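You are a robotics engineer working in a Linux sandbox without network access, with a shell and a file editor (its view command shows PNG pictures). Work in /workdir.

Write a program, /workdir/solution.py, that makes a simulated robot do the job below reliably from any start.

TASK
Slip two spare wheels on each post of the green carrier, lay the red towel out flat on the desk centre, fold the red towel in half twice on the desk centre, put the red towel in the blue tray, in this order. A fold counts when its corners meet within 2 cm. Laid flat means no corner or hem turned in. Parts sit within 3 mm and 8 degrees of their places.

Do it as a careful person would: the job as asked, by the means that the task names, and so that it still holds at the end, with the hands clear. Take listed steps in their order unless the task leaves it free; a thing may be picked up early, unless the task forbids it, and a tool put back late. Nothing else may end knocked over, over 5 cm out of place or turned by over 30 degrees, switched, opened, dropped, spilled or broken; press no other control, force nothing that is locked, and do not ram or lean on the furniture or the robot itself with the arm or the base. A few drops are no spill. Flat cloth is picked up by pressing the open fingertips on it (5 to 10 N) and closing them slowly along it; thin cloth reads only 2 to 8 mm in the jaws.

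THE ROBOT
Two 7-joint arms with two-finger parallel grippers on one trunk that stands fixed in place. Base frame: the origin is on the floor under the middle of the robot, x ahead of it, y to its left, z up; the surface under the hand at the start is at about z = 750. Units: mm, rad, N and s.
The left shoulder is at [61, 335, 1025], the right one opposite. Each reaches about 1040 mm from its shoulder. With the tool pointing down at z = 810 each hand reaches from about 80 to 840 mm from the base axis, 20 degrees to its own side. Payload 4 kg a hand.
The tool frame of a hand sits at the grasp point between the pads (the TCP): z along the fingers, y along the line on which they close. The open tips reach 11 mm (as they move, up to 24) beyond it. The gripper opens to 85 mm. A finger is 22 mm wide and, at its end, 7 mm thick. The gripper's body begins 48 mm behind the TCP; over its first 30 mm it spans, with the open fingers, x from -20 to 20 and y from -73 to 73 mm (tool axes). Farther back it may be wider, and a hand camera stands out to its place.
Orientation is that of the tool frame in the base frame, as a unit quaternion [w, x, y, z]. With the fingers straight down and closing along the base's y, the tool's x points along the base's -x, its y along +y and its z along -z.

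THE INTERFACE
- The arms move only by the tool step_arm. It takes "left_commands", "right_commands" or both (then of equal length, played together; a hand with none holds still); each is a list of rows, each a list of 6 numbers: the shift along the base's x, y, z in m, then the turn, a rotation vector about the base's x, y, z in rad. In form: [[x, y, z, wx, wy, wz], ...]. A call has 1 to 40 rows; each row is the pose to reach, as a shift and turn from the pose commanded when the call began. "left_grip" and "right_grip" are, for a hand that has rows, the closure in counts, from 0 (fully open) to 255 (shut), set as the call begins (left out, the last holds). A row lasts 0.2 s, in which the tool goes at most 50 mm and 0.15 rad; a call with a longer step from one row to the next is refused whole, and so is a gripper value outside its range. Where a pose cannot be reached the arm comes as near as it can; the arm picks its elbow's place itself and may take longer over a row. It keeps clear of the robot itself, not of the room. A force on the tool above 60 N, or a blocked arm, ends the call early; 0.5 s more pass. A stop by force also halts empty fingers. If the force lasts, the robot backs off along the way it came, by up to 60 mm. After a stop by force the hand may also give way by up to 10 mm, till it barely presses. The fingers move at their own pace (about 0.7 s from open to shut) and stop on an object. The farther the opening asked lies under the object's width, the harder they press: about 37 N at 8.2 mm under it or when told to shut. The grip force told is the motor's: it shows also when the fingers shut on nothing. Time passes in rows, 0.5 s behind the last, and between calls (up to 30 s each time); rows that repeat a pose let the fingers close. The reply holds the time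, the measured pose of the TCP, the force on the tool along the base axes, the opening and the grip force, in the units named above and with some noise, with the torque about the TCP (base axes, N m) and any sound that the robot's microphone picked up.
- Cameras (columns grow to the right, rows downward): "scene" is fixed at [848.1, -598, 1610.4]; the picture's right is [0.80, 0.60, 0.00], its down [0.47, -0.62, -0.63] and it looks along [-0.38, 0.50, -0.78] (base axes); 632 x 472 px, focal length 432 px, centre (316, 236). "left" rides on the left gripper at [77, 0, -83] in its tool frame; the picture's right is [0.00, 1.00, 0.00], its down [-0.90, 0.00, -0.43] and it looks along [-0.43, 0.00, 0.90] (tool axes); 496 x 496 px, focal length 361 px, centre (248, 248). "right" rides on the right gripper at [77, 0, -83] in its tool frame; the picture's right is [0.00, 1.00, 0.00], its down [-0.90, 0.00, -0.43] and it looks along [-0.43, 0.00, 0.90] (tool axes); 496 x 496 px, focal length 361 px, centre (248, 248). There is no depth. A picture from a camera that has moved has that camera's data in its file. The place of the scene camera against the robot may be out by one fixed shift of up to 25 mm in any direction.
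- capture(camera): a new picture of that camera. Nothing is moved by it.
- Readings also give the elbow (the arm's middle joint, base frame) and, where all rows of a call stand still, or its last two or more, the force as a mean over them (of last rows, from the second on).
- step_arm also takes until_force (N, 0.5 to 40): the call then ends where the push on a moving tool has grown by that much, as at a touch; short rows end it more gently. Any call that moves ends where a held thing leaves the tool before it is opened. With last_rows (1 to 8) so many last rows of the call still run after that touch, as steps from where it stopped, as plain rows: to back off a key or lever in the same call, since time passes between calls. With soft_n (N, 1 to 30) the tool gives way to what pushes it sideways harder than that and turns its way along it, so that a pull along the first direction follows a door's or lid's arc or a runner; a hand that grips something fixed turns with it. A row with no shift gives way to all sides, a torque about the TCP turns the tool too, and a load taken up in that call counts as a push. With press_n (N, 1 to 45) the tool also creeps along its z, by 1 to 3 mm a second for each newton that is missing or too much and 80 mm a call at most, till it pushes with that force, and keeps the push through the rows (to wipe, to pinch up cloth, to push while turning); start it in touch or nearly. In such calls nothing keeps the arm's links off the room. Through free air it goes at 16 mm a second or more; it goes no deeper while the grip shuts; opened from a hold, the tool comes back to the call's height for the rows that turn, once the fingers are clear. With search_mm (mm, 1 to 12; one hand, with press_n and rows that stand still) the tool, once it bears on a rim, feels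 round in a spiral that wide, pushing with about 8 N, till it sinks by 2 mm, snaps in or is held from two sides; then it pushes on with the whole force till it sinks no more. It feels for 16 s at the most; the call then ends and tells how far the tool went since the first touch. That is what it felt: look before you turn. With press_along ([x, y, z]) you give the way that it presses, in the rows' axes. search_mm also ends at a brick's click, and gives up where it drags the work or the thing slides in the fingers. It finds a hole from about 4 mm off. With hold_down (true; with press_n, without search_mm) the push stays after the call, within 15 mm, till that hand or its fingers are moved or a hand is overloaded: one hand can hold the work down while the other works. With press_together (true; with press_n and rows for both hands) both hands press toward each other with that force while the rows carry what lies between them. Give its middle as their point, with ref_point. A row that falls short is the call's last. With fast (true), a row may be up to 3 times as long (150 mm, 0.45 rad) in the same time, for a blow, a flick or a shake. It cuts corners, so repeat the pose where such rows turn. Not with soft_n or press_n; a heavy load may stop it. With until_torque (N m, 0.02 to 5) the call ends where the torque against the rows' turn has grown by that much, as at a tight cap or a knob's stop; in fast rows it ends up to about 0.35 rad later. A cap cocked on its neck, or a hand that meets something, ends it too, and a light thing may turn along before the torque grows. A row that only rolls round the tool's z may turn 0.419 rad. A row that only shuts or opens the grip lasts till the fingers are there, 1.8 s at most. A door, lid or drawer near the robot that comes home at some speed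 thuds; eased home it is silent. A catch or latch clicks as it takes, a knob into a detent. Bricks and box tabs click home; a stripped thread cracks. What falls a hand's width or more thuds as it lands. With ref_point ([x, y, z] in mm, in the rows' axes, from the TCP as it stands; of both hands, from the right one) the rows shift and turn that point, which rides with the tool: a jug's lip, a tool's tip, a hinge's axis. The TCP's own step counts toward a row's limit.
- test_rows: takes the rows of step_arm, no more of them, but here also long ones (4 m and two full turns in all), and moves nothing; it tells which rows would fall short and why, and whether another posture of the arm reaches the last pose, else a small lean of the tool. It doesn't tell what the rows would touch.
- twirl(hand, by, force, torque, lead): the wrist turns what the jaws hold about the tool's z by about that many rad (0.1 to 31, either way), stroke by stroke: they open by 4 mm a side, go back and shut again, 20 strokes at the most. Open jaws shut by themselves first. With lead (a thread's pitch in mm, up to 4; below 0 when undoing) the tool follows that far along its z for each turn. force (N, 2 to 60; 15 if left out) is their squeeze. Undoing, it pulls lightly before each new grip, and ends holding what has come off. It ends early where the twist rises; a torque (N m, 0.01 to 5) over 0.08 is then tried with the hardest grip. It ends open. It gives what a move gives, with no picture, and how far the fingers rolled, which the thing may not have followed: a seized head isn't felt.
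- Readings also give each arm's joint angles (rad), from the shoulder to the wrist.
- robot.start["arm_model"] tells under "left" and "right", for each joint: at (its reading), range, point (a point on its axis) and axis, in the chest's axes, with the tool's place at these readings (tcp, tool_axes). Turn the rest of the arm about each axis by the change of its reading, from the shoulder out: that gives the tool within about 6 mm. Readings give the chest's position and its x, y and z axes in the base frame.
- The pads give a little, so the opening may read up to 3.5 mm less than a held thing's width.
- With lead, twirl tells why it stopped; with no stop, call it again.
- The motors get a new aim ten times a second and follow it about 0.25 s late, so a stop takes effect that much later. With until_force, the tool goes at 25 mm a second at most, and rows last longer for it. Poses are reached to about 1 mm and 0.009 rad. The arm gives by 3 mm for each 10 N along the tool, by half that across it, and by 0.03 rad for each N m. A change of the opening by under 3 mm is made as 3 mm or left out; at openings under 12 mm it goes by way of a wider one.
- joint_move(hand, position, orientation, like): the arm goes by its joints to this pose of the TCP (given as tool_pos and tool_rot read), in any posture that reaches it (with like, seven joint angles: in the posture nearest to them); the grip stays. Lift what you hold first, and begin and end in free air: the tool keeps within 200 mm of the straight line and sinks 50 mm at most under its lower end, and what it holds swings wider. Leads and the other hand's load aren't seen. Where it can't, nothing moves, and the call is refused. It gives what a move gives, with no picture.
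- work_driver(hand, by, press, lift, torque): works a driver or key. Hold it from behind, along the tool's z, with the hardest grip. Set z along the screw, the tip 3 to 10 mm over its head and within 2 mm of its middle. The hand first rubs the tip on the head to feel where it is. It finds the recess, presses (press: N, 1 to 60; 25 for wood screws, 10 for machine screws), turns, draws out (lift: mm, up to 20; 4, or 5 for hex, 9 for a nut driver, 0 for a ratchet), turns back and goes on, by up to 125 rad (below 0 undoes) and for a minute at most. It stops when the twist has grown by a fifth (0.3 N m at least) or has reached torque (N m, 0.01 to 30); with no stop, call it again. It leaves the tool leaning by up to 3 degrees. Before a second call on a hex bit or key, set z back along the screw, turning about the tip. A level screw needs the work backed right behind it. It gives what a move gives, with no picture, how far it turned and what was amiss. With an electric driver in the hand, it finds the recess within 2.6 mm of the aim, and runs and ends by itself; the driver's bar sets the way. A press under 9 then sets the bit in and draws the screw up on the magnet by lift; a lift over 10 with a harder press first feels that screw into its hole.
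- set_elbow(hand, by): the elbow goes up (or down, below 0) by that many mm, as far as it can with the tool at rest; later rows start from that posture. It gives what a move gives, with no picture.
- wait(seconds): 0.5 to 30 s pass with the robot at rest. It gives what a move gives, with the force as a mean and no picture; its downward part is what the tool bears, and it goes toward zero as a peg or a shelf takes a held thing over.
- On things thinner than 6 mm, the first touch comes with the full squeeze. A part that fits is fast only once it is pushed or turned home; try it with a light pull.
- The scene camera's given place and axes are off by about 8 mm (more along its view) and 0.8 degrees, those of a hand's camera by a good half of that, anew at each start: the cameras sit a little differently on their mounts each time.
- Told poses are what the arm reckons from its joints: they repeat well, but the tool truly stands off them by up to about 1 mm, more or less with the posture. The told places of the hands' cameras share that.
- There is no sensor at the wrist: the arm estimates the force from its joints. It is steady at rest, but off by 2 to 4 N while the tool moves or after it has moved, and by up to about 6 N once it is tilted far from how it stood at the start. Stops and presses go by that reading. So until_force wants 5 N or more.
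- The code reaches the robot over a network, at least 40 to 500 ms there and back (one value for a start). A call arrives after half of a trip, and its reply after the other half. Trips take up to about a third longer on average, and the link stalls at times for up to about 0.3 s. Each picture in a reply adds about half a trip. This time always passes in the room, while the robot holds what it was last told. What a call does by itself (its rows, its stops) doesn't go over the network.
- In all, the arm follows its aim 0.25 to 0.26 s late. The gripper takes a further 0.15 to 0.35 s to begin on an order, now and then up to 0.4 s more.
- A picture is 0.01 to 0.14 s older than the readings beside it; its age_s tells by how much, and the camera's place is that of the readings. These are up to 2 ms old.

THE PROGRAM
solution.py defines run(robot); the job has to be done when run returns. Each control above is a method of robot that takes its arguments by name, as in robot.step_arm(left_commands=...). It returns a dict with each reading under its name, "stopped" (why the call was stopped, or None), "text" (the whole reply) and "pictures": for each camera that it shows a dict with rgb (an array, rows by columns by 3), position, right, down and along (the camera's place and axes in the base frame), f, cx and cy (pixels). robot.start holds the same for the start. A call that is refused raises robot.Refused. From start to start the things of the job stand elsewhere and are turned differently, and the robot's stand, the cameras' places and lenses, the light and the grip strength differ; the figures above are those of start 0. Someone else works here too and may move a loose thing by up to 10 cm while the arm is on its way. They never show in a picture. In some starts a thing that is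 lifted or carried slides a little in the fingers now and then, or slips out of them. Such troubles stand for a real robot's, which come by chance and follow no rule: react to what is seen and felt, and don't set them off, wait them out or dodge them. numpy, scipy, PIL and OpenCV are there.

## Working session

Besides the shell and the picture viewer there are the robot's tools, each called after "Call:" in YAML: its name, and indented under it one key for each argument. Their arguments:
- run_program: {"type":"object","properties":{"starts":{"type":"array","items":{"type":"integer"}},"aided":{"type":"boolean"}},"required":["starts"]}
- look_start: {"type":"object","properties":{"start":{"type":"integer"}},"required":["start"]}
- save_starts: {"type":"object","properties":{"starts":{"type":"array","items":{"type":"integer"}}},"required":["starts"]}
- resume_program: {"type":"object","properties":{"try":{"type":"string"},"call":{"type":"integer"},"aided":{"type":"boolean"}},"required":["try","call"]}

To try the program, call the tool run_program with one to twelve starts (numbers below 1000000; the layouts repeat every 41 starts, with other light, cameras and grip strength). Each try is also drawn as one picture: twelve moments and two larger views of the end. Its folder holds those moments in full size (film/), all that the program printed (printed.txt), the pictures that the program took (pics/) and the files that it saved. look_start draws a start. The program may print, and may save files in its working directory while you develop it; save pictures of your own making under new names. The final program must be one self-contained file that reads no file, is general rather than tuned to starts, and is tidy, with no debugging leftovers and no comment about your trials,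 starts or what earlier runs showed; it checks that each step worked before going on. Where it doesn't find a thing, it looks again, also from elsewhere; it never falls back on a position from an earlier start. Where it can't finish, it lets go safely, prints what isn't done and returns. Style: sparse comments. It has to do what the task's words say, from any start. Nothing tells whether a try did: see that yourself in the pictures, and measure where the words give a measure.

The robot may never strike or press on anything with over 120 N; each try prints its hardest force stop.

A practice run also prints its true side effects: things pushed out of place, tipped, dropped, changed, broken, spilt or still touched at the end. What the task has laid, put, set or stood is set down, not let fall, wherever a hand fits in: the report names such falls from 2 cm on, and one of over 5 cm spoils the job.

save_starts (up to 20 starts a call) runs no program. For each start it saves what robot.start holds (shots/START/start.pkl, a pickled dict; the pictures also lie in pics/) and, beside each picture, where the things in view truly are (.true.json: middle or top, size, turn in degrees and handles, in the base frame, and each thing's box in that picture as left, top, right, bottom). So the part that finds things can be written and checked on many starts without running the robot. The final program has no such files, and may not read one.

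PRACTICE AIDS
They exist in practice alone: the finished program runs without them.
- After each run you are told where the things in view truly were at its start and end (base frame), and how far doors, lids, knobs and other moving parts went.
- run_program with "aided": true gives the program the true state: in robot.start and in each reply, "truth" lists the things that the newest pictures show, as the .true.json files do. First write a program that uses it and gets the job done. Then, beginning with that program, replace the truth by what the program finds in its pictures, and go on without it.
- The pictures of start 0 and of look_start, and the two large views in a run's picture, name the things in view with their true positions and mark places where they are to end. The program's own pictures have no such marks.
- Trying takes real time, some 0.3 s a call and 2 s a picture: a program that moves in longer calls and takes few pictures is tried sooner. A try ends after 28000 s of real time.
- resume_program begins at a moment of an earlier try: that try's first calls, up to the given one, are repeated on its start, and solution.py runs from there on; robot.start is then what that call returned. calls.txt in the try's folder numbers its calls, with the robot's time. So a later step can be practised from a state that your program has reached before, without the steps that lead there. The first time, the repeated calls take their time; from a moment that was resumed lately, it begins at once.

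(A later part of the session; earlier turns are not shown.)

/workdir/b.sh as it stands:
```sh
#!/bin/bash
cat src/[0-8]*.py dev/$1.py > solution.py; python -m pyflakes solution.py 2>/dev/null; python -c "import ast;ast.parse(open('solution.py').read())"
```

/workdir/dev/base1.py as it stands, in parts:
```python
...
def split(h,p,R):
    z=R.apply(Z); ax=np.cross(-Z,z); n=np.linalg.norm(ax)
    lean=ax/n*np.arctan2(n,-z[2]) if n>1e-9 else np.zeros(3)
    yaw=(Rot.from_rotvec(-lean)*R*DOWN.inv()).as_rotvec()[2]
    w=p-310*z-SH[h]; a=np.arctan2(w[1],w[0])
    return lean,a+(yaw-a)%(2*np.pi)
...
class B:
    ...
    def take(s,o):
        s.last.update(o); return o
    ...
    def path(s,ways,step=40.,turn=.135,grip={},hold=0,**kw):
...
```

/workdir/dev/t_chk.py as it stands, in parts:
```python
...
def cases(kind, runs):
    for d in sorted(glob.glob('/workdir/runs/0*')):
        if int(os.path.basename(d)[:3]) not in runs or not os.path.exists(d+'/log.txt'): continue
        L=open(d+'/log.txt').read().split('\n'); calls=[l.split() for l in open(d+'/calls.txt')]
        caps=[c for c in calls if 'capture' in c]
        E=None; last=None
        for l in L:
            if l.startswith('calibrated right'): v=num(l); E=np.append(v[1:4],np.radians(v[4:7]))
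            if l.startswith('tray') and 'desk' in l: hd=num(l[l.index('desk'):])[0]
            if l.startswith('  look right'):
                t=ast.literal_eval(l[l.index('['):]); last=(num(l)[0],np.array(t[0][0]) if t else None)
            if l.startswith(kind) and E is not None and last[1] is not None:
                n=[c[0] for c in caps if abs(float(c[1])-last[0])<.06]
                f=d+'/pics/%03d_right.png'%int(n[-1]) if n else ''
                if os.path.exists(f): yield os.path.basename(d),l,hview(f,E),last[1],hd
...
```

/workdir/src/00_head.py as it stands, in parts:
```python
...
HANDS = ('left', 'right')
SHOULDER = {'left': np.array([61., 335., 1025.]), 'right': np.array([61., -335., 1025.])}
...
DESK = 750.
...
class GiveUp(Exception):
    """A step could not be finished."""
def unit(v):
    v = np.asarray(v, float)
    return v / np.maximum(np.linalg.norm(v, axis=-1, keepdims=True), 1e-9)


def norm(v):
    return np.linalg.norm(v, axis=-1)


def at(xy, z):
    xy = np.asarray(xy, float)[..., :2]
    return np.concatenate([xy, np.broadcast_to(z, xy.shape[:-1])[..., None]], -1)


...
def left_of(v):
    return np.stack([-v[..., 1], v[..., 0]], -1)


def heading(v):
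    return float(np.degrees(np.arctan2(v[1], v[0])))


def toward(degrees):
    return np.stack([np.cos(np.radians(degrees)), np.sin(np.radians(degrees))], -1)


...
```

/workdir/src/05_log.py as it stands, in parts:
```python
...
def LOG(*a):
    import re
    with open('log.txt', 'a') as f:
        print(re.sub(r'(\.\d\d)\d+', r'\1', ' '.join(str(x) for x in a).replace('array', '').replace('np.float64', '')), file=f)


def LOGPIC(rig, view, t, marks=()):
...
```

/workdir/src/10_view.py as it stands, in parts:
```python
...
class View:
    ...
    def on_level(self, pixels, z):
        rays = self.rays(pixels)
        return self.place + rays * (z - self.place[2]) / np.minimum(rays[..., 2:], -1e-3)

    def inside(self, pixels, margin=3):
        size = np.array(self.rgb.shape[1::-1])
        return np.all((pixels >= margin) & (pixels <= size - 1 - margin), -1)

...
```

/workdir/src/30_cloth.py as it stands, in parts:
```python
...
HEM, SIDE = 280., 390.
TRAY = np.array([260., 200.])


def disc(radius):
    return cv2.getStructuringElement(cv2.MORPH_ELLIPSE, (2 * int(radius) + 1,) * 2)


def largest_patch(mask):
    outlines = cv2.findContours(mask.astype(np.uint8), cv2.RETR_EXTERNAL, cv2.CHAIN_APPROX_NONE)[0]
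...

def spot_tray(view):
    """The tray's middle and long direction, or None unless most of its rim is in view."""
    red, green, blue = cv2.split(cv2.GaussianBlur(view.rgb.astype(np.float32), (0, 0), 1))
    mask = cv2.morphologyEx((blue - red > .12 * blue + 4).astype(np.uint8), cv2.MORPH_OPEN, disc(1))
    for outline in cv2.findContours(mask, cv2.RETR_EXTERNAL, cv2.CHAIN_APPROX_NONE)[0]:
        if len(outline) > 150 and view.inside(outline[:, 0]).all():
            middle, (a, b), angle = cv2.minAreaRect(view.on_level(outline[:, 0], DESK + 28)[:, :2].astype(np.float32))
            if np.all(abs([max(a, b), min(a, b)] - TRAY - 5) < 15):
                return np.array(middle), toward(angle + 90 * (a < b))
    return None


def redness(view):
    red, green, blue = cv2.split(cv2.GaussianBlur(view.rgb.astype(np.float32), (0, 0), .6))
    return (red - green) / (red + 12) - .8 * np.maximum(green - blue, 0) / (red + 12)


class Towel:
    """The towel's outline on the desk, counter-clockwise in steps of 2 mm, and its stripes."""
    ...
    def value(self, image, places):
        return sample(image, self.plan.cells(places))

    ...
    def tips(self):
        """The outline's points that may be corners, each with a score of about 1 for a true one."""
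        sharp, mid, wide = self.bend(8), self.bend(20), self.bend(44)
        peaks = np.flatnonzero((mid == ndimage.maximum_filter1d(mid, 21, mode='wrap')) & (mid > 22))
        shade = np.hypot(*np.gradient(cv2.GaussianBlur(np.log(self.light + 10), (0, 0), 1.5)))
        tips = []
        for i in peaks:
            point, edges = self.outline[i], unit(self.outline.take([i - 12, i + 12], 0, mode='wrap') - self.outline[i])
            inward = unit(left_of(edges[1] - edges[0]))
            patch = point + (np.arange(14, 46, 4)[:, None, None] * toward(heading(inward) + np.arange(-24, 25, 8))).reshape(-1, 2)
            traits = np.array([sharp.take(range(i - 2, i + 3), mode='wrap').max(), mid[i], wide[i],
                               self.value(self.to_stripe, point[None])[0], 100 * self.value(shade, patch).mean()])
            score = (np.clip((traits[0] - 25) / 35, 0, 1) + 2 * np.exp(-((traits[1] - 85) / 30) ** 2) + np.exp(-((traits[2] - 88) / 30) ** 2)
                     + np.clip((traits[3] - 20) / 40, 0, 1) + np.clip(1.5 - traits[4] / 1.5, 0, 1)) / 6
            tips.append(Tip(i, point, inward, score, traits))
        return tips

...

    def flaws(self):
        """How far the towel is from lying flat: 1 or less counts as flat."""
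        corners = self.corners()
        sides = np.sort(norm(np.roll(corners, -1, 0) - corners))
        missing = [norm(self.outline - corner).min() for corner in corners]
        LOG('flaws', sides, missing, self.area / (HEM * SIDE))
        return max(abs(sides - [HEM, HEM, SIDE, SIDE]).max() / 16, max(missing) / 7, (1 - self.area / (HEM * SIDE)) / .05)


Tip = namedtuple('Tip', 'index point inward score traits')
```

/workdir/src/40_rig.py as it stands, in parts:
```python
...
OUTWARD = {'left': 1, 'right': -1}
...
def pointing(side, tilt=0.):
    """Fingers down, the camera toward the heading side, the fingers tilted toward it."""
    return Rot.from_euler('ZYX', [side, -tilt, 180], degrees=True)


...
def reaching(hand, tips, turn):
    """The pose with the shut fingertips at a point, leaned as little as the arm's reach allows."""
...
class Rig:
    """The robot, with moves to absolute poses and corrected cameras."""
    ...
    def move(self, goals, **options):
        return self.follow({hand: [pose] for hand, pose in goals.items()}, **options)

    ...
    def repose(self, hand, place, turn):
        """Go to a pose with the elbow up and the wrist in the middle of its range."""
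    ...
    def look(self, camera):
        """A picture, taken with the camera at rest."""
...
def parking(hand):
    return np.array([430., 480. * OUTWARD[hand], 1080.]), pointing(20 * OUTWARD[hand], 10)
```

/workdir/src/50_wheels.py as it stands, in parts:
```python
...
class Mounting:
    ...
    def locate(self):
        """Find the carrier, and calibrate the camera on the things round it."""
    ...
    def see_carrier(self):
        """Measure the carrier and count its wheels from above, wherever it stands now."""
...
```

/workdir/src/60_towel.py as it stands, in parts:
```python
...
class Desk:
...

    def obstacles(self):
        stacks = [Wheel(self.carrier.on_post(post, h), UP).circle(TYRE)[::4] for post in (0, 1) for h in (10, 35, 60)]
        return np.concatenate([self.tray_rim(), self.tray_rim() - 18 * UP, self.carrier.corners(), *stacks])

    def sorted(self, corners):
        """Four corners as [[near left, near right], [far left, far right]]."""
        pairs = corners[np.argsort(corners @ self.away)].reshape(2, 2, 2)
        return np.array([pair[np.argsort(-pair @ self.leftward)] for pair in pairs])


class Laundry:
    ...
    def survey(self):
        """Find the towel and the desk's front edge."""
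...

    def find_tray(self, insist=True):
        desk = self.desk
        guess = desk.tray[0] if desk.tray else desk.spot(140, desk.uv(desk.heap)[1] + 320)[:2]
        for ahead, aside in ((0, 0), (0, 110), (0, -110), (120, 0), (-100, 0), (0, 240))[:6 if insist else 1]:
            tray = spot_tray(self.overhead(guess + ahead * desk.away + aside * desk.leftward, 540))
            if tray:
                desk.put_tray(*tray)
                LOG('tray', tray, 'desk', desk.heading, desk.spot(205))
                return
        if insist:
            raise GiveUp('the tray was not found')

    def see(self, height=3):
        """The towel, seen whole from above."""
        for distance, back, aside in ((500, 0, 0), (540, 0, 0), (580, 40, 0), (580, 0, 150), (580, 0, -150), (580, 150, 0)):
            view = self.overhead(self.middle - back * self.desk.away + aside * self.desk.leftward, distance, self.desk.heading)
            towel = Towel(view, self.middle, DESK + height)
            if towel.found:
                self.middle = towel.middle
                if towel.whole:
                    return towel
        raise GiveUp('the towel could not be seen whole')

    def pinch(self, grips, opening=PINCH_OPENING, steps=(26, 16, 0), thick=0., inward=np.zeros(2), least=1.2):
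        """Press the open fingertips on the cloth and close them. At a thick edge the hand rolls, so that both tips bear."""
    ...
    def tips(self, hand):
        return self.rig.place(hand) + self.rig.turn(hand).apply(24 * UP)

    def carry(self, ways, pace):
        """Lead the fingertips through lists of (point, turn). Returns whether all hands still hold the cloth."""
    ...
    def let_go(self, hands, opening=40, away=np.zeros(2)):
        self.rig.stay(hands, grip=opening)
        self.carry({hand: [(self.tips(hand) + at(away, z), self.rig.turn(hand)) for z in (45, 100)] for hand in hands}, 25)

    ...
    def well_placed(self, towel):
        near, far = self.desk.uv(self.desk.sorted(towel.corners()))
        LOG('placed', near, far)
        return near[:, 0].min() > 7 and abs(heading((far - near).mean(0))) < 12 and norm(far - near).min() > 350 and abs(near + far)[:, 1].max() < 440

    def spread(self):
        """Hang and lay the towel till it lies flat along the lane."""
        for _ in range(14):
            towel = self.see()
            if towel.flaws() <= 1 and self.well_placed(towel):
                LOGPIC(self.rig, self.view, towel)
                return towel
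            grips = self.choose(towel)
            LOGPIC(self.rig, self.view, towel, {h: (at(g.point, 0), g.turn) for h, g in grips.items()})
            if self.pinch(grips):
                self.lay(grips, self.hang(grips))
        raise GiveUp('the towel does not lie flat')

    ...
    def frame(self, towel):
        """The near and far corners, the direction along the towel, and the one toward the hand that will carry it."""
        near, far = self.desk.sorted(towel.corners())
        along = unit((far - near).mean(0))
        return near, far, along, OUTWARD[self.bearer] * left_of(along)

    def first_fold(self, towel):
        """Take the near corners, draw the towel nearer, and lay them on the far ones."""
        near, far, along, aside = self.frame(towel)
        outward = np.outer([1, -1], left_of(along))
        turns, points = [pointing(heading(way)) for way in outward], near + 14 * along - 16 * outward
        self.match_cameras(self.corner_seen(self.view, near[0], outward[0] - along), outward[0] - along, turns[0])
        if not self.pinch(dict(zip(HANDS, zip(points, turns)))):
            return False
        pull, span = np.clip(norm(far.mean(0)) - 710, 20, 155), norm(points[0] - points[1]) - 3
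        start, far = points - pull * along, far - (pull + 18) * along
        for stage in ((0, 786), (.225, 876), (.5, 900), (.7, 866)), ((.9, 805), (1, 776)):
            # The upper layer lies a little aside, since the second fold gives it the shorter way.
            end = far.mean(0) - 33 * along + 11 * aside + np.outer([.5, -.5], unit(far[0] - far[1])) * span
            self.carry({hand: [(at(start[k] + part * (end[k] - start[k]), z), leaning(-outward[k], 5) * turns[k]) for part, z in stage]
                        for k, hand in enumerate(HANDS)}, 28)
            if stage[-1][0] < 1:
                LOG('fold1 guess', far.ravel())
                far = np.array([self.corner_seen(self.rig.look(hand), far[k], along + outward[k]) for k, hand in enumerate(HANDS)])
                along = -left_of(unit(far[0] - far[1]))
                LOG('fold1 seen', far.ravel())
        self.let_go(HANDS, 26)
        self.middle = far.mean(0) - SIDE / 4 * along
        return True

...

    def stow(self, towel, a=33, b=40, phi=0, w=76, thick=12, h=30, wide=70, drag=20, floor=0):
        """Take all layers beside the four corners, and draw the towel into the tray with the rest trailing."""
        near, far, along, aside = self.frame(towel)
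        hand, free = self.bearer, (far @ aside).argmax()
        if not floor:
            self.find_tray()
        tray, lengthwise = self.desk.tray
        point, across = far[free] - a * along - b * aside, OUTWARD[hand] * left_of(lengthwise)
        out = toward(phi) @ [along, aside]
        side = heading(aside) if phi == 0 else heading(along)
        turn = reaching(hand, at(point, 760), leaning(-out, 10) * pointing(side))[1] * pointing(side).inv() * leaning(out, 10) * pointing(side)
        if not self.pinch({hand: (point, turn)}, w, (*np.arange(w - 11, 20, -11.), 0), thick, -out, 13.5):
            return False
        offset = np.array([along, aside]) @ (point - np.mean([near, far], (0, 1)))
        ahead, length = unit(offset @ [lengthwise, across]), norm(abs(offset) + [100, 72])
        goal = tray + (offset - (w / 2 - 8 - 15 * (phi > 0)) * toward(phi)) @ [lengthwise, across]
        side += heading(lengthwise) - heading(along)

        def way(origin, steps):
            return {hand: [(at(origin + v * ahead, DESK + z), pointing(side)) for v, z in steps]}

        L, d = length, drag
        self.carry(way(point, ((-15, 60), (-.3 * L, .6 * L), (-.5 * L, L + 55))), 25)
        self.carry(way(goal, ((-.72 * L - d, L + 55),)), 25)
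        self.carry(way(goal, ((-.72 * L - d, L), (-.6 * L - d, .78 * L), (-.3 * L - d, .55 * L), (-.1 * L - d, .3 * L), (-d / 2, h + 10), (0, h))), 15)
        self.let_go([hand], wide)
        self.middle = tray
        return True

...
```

```bash
cd /workdir; python - <<'EOF'
s=open('dev/t_chk.py').read()
s=s.replace("""n=[c[0] for c in caps if abs(float(c[1])-last[0])<.06]
                f=d+'/pics/%03d_right.png'%int(n[-1]) if n else ''""","""F=[f for f in sorted(glob.glob(d+'/pics/*.png')) if not os.path.basename(f).startswith('000')]
                f=F[np.argmin([abs(float(c[1])-last[0]-.2) for c in caps])] if len(F)==len(caps) else ''""")
open('dev/t_chk.py','w').write(s)
EOF
cd dev; python t_chk.py 2>&1 | sort -k1,1 -k5,5n | cut -c1-110; rm -f log.txt
```

```text
fir 035_7 T err   8 [194 199 280 278] miss 4 area 54.2 stripe [97 97]
fir 035_9 T err   8 [196 198 281 277] miss 3 area 54.5 stripe [97 97]
fir 035_1 T err   9 [185 186 279 279] miss 5 area 52.5 stripe [85 85]
fir 033_16 T err  10 [197 200 280 284] miss 6 area 55.8 stripe [98 98]
fir 035_16 T err  10 [196 201 281 280] miss 5 area 55.0 stripe [98 97]
fir 035_3 T err  11 [186 184 279 281] miss 7 area 52.4 stripe [84 85]
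fir 032_18 T err  12 [187 187 282 285] miss 8 area 53.5 stripe [85 86]
fir 032_3 T err  12 [185 185 279 281] miss 5 area 52.2 stripe [84 84]
fir 032_9 T err  12 [193 196 281 283] miss 8 area 55.0 stripe [96 98]
fir 035_13 T err  12 [189 187 281 281] miss 5 area 53.4 stripe [86 88]
fir 042_6 T err  12 [194 201 280 282] miss 8 area 55.4 stripe [99 99]
fir 032_11 T err  13 [189 186 280 282] miss 6 area 53.1 stripe [85 87]
fir 032_16 T err  13 [194 201 281 286] miss 9 area 55.6 stripe [99 99]
fir 032_3 T err  13 [187 185 279 283] miss 7 area 52.9 stripe [84 86]
fir 033_7 T err  13 [187 187 281 283] miss 9 area 52.9 stripe [86 87]
fir 032_11 T err  14 [195 201 281 285] miss 8 area 55.2 stripe [ 98 100]
fir 032_16 T err  14 [195 201 281 284] miss 8 area 55.6 stripe [99 99]
fir 032_18 T err  14 [195 200 280 288] miss 8 area 55.7 stripe [97 97]
fir 033_1 T err  14 [187 185 278 285] miss 9 area 52.8 stripe [84 86]
fir 033_18 T err  14 [189 187 282 286] miss 8 area 53.9 stripe [86 88]
fir 036_18 T err  14 [188 187 282 287] miss 7 area 53.5 stripe [85 86]
fir 042_1 T err  14 [185 185 279 282] miss 7 area 52.8 stripe [83 85]
fir 036_1 T err  15 [188 185 280 283] miss 5 area 53.3 stripe [85 87]
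fir 042_18 T err  15 [186 187 281 287] miss 10 area 53.4 stripe [84 85]
fir 042_2 T err  15 [188 185 281 286] miss 10 area 53.4 stripe [84 87]
fir 042_8 T err  15 [185 184 281 286] miss 10 area 52.9 stripe [84 85]
fir 032_13 T err  16 [190 188 282 280] miss 9 area 53.6 stripe [86 89]
fir 032_9 T err  16 [187 187 279 282] miss 9 area 52.7 stripe [86 88]
fir 036_13 T err  16 [189 185 281 285] miss 6 area 53.4 stripe [85 88]
fir 036_3 T err  16 [189 185 282 284] miss 6 area 53.5 stripe [85 87]
fir 042_13 T err  16 [184 185 281 283] miss 12 area 52.8 stripe [84 84]
fir 032_13 T err  17 [191 187 282 282] miss 9 area 53.6 stripe [86 89]
fir 033_3 T err  17 [190 184 280 283] miss 7 area 53.5 stripe [85 90]
fir 033_13 T err  18 [188 185 280 283] miss 11 area 52.9 stripe [85 87]
fir 042_3 T err  19 [188 184 281 288] miss 12 area 53.3 stripe [86 88]
fir 042_4 T err  19 [187 184 281 285] miss 10 area 53.3 stripe [85 85]
sec 032_16 T err  13 [186 195 129 140] miss 8 area 25.8 stripe [87 86]
sec 042_18 T err  13 [197 204 131 144] miss 6 area 27.8 stripe [100  99]
sec 042_13 T err  14 [199 198 130 146] miss 5 area 27.6 stripe [99 99]
sec 042_2 T err  14 [198 199 132 146] miss 4 area 27.7 stripe [ 98 100]
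sec 032_11 T err  15 [187 187 133 143] miss 5 area 25.8 stripe [83 85]
sec 036_18 T err  15 [196 205 132 145] miss 7 area 28.0 stripe [101  99]
sec 032_11 T err  16 [195 199 131 145] miss 6 area 27.5 stripe [96 96]
sec 032_18 T err  16 [194 200 137 148] miss 10 area 27.8 stripe [98 97]
sec 033_18 T err  16 [193 203 130 143] miss 6 area 27.6 stripe [101 102]
sec 035_1 T err  16 [188 199 134 144] miss 6 area 27.3 stripe [97 95]
sec 036_3 T err  16 [196 198 134 147] miss 10 area 27.9 stripe [97 96]
sec 042_8 T err  16 [196 198 131 150] miss 4 area 27.6 stripe [98 96]
sec 032_9 T err  17 [192 200 133 143] miss 5 area 27.3 stripe [99 94]
sec 036_1 T err  17 [191 197 130 145] miss 6 area 27.2 stripe [97 96]
sec 036_13 T err  17 [192 199 131 148] miss 6 area 27.8 stripe [99 96]
sec 042_1 T err  17 [197 197 131 146] miss 5 area 27.3 stripe [97 98]
sec 042_4 T err  17 [198 196 130 144] miss 4 area 27.5 stripe [ 97 101]
sec 032_3 T err  19 [200 197 129 149] miss 7 area 27.7 stripe [98 98]
sec 042_6 T err  19 [187 187 135 146] miss 5 area 26.3 stripe [84 87]
sec 035_13 T err  20 [181 199 134 144] miss 4 area 27.2 stripe [97 94]
sec 035_9 T err  20 [186 189 131 140] miss 5 area 25.8 stripe [84 84]
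sec 035_3 T err  21 [195 201 132 144] miss 7 area 27.3 stripe [98 96]
sec 035_7 T err  21 [184 187 135 142] miss 5 area 25.7 stripe [84 83]
sec 032_3 T err  24 [198 197 128 150] miss 8 area 28.1 stripe [ 98 101]
sec 042_3 T err  25 [198 201 129 149] miss 8 area 27.7 stripe [100  99]
sec 035_16 T err  28 [191 206 134 147] miss 7 area 28.4 stripe [84 85]
sec 032_9 F err 271 [185 178 272 269] miss 7 area 49.9 stripe [80 85]
sec 032_9 F err 271 [190 194 269 266] miss 3 area 51.9 stripe [94 95]
sec 032_18 F err 274 [192 191 271 274] miss 3 area 52.6 stripe [94 94]
sec 032_9 F err 275 [185 178 267 266] miss 6 area 49.8 stripe [79 84]
sec 032_18 F err 276 [192 192 271 275] miss 2 area 52.8 stripe [94 94]
sec 032_18 F err 276 [192 193 270 274] miss 2 area 52.7 stripe [94 94]
sec 033_16 F err 276 [195 190 274 270] miss 4 area 52.8 stripe [93 94]
sec 032_16 F err 277 [192 195 271 271] miss 4 area 52.7 stripe [95 97]
sec 032_9 F err 277 [190 191 269 270] miss 3 area 51.9 stripe [91 94]
sec 032_9 F err 277 [190 193 268 270] miss 3 area 52.1 stripe [92 95]
sec 033_16 F err 277 [193 187 273 272] miss 6 area 52.9 stripe [92 94]
sec 033_16 F err 277 [193 191 269 275] miss 4 area 52.5 stripe [92 93]
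sec 032_11 F err 278 [194 195 269 273] miss 7 area 52.2 stripe [94 98]
sec 032_16 F err 278 [192 193 272 273] miss 4 area 52.7 stripe [93 97]
sec 032_3 F err 278 [183 182 268 272] miss 3 area 49.6 stripe [82 83]
sec 033_13 F err 278 [185 177 269 270] miss 11 area 49.3 stripe [85 86]
sec 032_18 F err 279 [184 184 270 273] miss 2 area 50.7 stripe [82 83]
sec 033_13 F err 279 [185 175 272 269] miss 8 area 50.0 stripe [79 84]
sec 032_11 F err 280 [193 193 271 274] miss 6 area 52.3 stripe [93 97]
sec 032_18 F err 281 [183 182 272 276] miss 4 area 50.9 stripe [82 83]
sec 033_1 F err 281 [184 177 274 271] miss 4 area 50.1 stripe [79 84]
sec 033_13 F err 281 [185 181 263 273] miss 10 area 50.1 stripe [83 85]
sec 032_16 F err 282 [193 195 271 275] miss 6 area 52.9 stripe [96 98]
sec 033_1 F err 282 [184 172 274 274] miss 3 area 50.2 stripe [76 83]
sec 033_1 F err 282 [184 179 273 275] miss 6 area 50.4 stripe [81 84]
sec 033_7 F err 283 [185 178 274 273] miss 7 area 50.0 stripe [77 83]
sec 032_13 F err 284 [189 174 271 276] miss 9 area 50.9 stripe [79 87]
sec 032_13 F err 284 [191 179 268 277] miss 12 area 50.7 stripe [83 90]
sec 033_7 F err 285 [185 180 266 278] miss 13 area 50.0 stripe [81 84]
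sec 033_7 F err 285 [186 178 268 278] miss 11 area 49.9 stripe [82 85]
sec 032_13 F err 286 [190 179 268 277] miss 12 area 50.7 stripe [82 88]
sec 032_13 F err 288 [190 167 267 281] miss 10 area 50.7 stripe [74 87]
sec 032_13 F err 288 [190 172 270 282] miss 10 area 51.1 stripe [78 88]
sec 032_13 F err 289 [188 180 273 284] miss 14 area 51.2 stripe [82 87]
sec 033_3 F err 289 [188 181 267 281] miss 9 area 50.8 stripe [82 87]
sec 033_3 F err 289 [189 180 270 282] miss 10 area 51.1 stripe [84 89]
sec 033_3 F err 290 [188 178 270 280] miss 10 area 51.0 stripe [84 88]
```

```bash
cd /workdir; cp -r src /tmp/src_042; python - <<'EOF'
import re
s=open('src/30_cloth.py').read()
s=s.replace('''TRAY = np.array([260., 200.])
''','''TRAY = np.array([260., 200.])
Tip = namedtuple('Tip', 'index point inward score')
Shape = namedtuple('Shape', 'height sides slack notch area')
FLAT = Shape(3, (HEM, HEM, SIDE, SIDE), 16, 7, 103700)
HALVED = Shape(10, (188, 191, 280, 284), 13, 14, 51000)
QUARTERED = Shape(18, (132, 144, 193, 198), 12, 12, 25000)
STOWED = Shape(22, (128, 140, 196, 200), 22, 22, 24000)
''')
s=s.replace('''

Tip = namedtuple('Tip', 'index point inward score traits')
''','')
a=s.index('def spot_tray'); b=s.index('def redness')
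s=s[:a]+'''def spot_tray(view):
    """The tray's middle and long direction, or None unless its four sides are in view."""
    red, green, blue = cv2.split(cv2.GaussianBlur(view.rgb.astype(np.float32), (0, 0), 1))
    mask = cv2.morphologyEx((blue - red > .12 * blue + 4).astype(np.uint8), cv2.MORPH_OPEN, disc(1))
    patches = [view.on_level(outline[:, 0], DESK + 28)[:, :2].astype(np.float32)
               for outline in cv2.findContours(mask, cv2.RETR_EXTERNAL, cv2.CHAIN_APPROX_NONE)[0]
               if len(outline) > 100 and view.inside(outline[:, 0]).all()]
    for points in patches + [np.concatenate(pair) for pair in itertools.combinations(patches, 2)]:
        middle, (a, b), angle = cv2.minAreaRect(points)
        if np.all(abs([max(a, b), min(a, b)] - TRAY - 5) < 15):
            return np.array(middle), toward(angle + 90 * (a < b))
    return None


'''+s[b:]
s=s.replace('''            traits = np.array([sharp.take(range(i - 2, i + 3), mode='wrap').max(), mid[i], wide[i],
                               self.value(self.to_stripe, point[None])[0], 100 * self.value(shade, patch).mean()])
            score = (np.clip((traits[0] - 25) / 35, 0, 1) + 2 * np.exp(-((traits[1] - 85) / 30) ** 2) + np.exp(-((traits[2] - 88) / 30) ** 2)
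                     + np.clip((traits[3] - 20) / 40, 0, 1) + np.clip(1.5 - traits[4] / 1.5, 0, 1)) / 6
            tips.append(Tip(i, point, inward, score, traits))
''','''            pointed = np.clip((sharp.take(range(i - 2, i + 3), mode='wrap').max() - 25) / 35, 0, 1)
            square = 2 * np.exp(-((mid[i] - 85) / 30) ** 2) + np.exp(-((wide[i] - 88) / 30) ** 2)
            plain = np.clip((self.value(self.to_stripe, point[None])[0] - 20) / 40, 0, 1)
            smooth = np.clip(1.5 - self.value(shade, patch).mean() / .015, 0, 1)
            tips.append(Tip(i, point, inward, (pointed + square + plain + smooth) / 6))
''')
a=s.index('    def flaws')
s=s[:a]+'''    def has(self, shape):
        """Whether the outline is a full rectangle of this shape."""
        corners = self.corners()
        sides = np.sort(norm(np.roll(corners, -1, 0) - corners))
        notch = max(norm(self.outline - corner).min() for corner in corners)
        LOG('shape', shape.height, sides, notch, self.area)
        return abs(sides - shape.sides).max() <= shape.slack and notch <= shape.notch and self.area >= shape.area


'''
open('src/30_cloth.py','w').write(s)

s=open('src/60_towel.py').read()
s=s.replace('''    def obstacles(self):''','''    def in_tray(self, points):
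        middle, along = self.tray
        return np.all(abs((points - middle) @ np.array([along, left_of(along)]).T) < TRAY / 2 - 2)

    def obstacles(self):''')
s=s.replace('''    def find_tray(self, insist=True):''','''    def find_tray(self):''')
s=s.replace("(0, 240))[:6 if insist else 1]:","(0, 240)):")
s=s.replace('''        if insist:
            raise GiveUp('the tray was not found')''','''        raise GiveUp('the tray was not found')''')
s=s.replace("def see(self, height=3):","def see(self, shape):").replace("towel = Towel(view, self.middle, DESK + height)","towel = Towel(view, self.middle, DESK + shape.height)")
s=s.replace('''        LOG('placed', near, far)
        return near[:, 0].min() > 7 and abs(heading((far - near).mean(0))) < 12 and norm(far - near).min() > 350 and abs(near + far)[:, 1].max() < 440
''','''        room = norm(towel.outline[:, None] - self.desk.obstacles()[:, :2]).min()
        LOG('placed', near.ravel(), far.ravel(), room)
        return (near[:, 0].min() > 7 and far[:, 0].max() < 440 and abs(near + far)[:, 1].max() < 440 and room > 6
                and abs(heading((far - near).mean(0))) < 12 and norm(far - near).min() > 350)
''')
s=s.replace('''            towel = self.see()
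            if towel.flaws() <= 1 and self.well_placed(towel):''','''            towel = self.see(FLAT)
            if towel.has(FLAT) and self.well_placed(towel):''')
a=s.index('    def stow')
s=s[:a]+'''    def stow(self, towel):
        """Take all layers beside the four corners, and draw the towel into the tray with the rest trailing."""
        near, far, along, aside = self.frame(towel)
        self.find_tray()
        hand, (tray, lengthwise) = self.bearer, self.desk.tray
        point = far[(far @ aside).argmax()] - P['a'] * along - P['b'] * aside
        turn = reaching(hand, at(point, 760), pointing(heading(along)))[1]
        if not self.pinch({hand: (point, turn)}, 76, (65, 54, 43, 32, 21, 0), P['thick'], -aside, 13.5):
            return False
        axes = np.array([lengthwise, OUTWARD[hand] * left_of(lengthwise)])
        offset = np.array([along, aside]) @ (point - np.mean([near, far], (0, 1)))
        ahead, goal = unit(offset @ axes), tray + (offset - [0, 15]) @ axes
        for origin, pace, steps in ((point, 25, ((15, 60), (58, 116), (97, 250))), (goal, 25, ((160, 250),)),
                                    (goal, 15, ((160, 194), (136, 151), (78, 107), (39, 58), (10, P['h'] + 10), (0, P['h'])))):
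            if not self.carry({hand: [(at(origin - back * ahead, DESK + z), pointing(heading(lengthwise))) for back, z in steps]}, pace):
                break
        self.let_go([hand], 70)
        self.middle = tray
        return True

    def attempt(self, move, towel, before, after):
        """Make a move, anew while its pinch fails and leaves the towel in shape. Returns the towel if it came out well."""
        for _ in range(3):
            moved = move(towel)
            towel = self.see(after if moved else before)
            LOGPIC(self.rig, self.view, towel)
            LOG(move.__name__, moved, self.desk.sorted(towel.corners()).ravel(), *[f(self.desk.sorted(towel.corners())) for f in (lambda c: norm(c[1] - c[0]), lambda c: norm(c[:, 0] - c[:, 1]))])
            if moved or not towel.has(before):
                break
        return towel if moved and towel.has(after) else None

    def run(self):
        self.survey()
        for _ in range(5):
            self.find_tray()
            self.bearer = min(HANDS, key=lambda hand: norm(self.desk.tray[0] - SHOULDER[hand][:2]))
            towel = self.spread()
            towel = self.attempt(self.first_fold, towel, FLAT, HALVED)
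            towel = towel and self.attempt(self.second_fold, towel, HALVED, QUARTERED)
            towel = towel and self.attempt(self.stow, towel, QUARTERED, STOWED)
            if towel:
                self.find_tray()
                if self.desk.in_tray(towel.outline):
                    return
        raise GiveUp('the towel did not come out neatly')


'''
s=s.replace("for stage in ((0, 786), (.225, 876), (.5, 900), (.7, 866)), ((.9, 805), (1, 776)):","for stage in P['path']:")
s=s.replace("end = far.mean(0) - 33 * along + 11 * aside +","end = far.mean(0) - P['aim'] * along + P['shift'] * aside +")
s=s.replace('''        self.let_go(HANDS, 26)
''','''        LOG('fold1 end', self.rig.look('right') and '')
        self.let_go(HANDS, 26)
''')
open('src/60_towel.py','w').write(s)
EOF
cat > dev/r_cycle.py <<'EOF'
P = {}


def run(robot):
    import os
    rng = np.random.default_rng(int.from_bytes(os.urandom(4), 'little'))
    rig = Rig(robot)
    rig.repose('left', *parking('left'))
    m = Mounting(rig)
    try:
        m.locate()
        m.see_carrier()
        self = Laundry(rig, m.carrier)
        self.survey()
        for _ in range(2):
            first = ((0, 786), (.225, 876), (.5, 900), (.7, 866))
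            k = rng.integers(3)
            P.update(a=32, b=48, thick=4, h=40, aim=33, shift=10, path=[
                (first, ((.9, 805), (1, 776))), (first, ((.87, 815),), ((1, 776),)),
                (((0, 786), (.225, 876), (.5, 904), (.7, 884)), ((.87, 842),), ((.97, 802), (1, 776)))][k])
            LOG('verdict path', k)
            self.find_tray()
            self.bearer = min(HANDS, key=lambda hand: norm(self.desk.tray[0] - SHOULDER[hand][:2]))
            towel = self.spread()
            towel = self.attempt(self.first_fold, towel, FLAT, HALVED)
            towel = towel and self.attempt(self.second_fold, towel, HALVED, QUARTERED)
            towel = towel and self.attempt(self.stow, towel, QUARTERED, STOWED)
            if towel:
                self.find_tray()
            LOG('verdict', bool(towel), towel and self.desk.in_tray(towel.outline), self.desk.tray[0])
    except GiveUp as e:
        print('Not done:', e)
    print('END', rig.state['clock'])
EOF
./b.sh r_cycle
```

```text
(no output)
```

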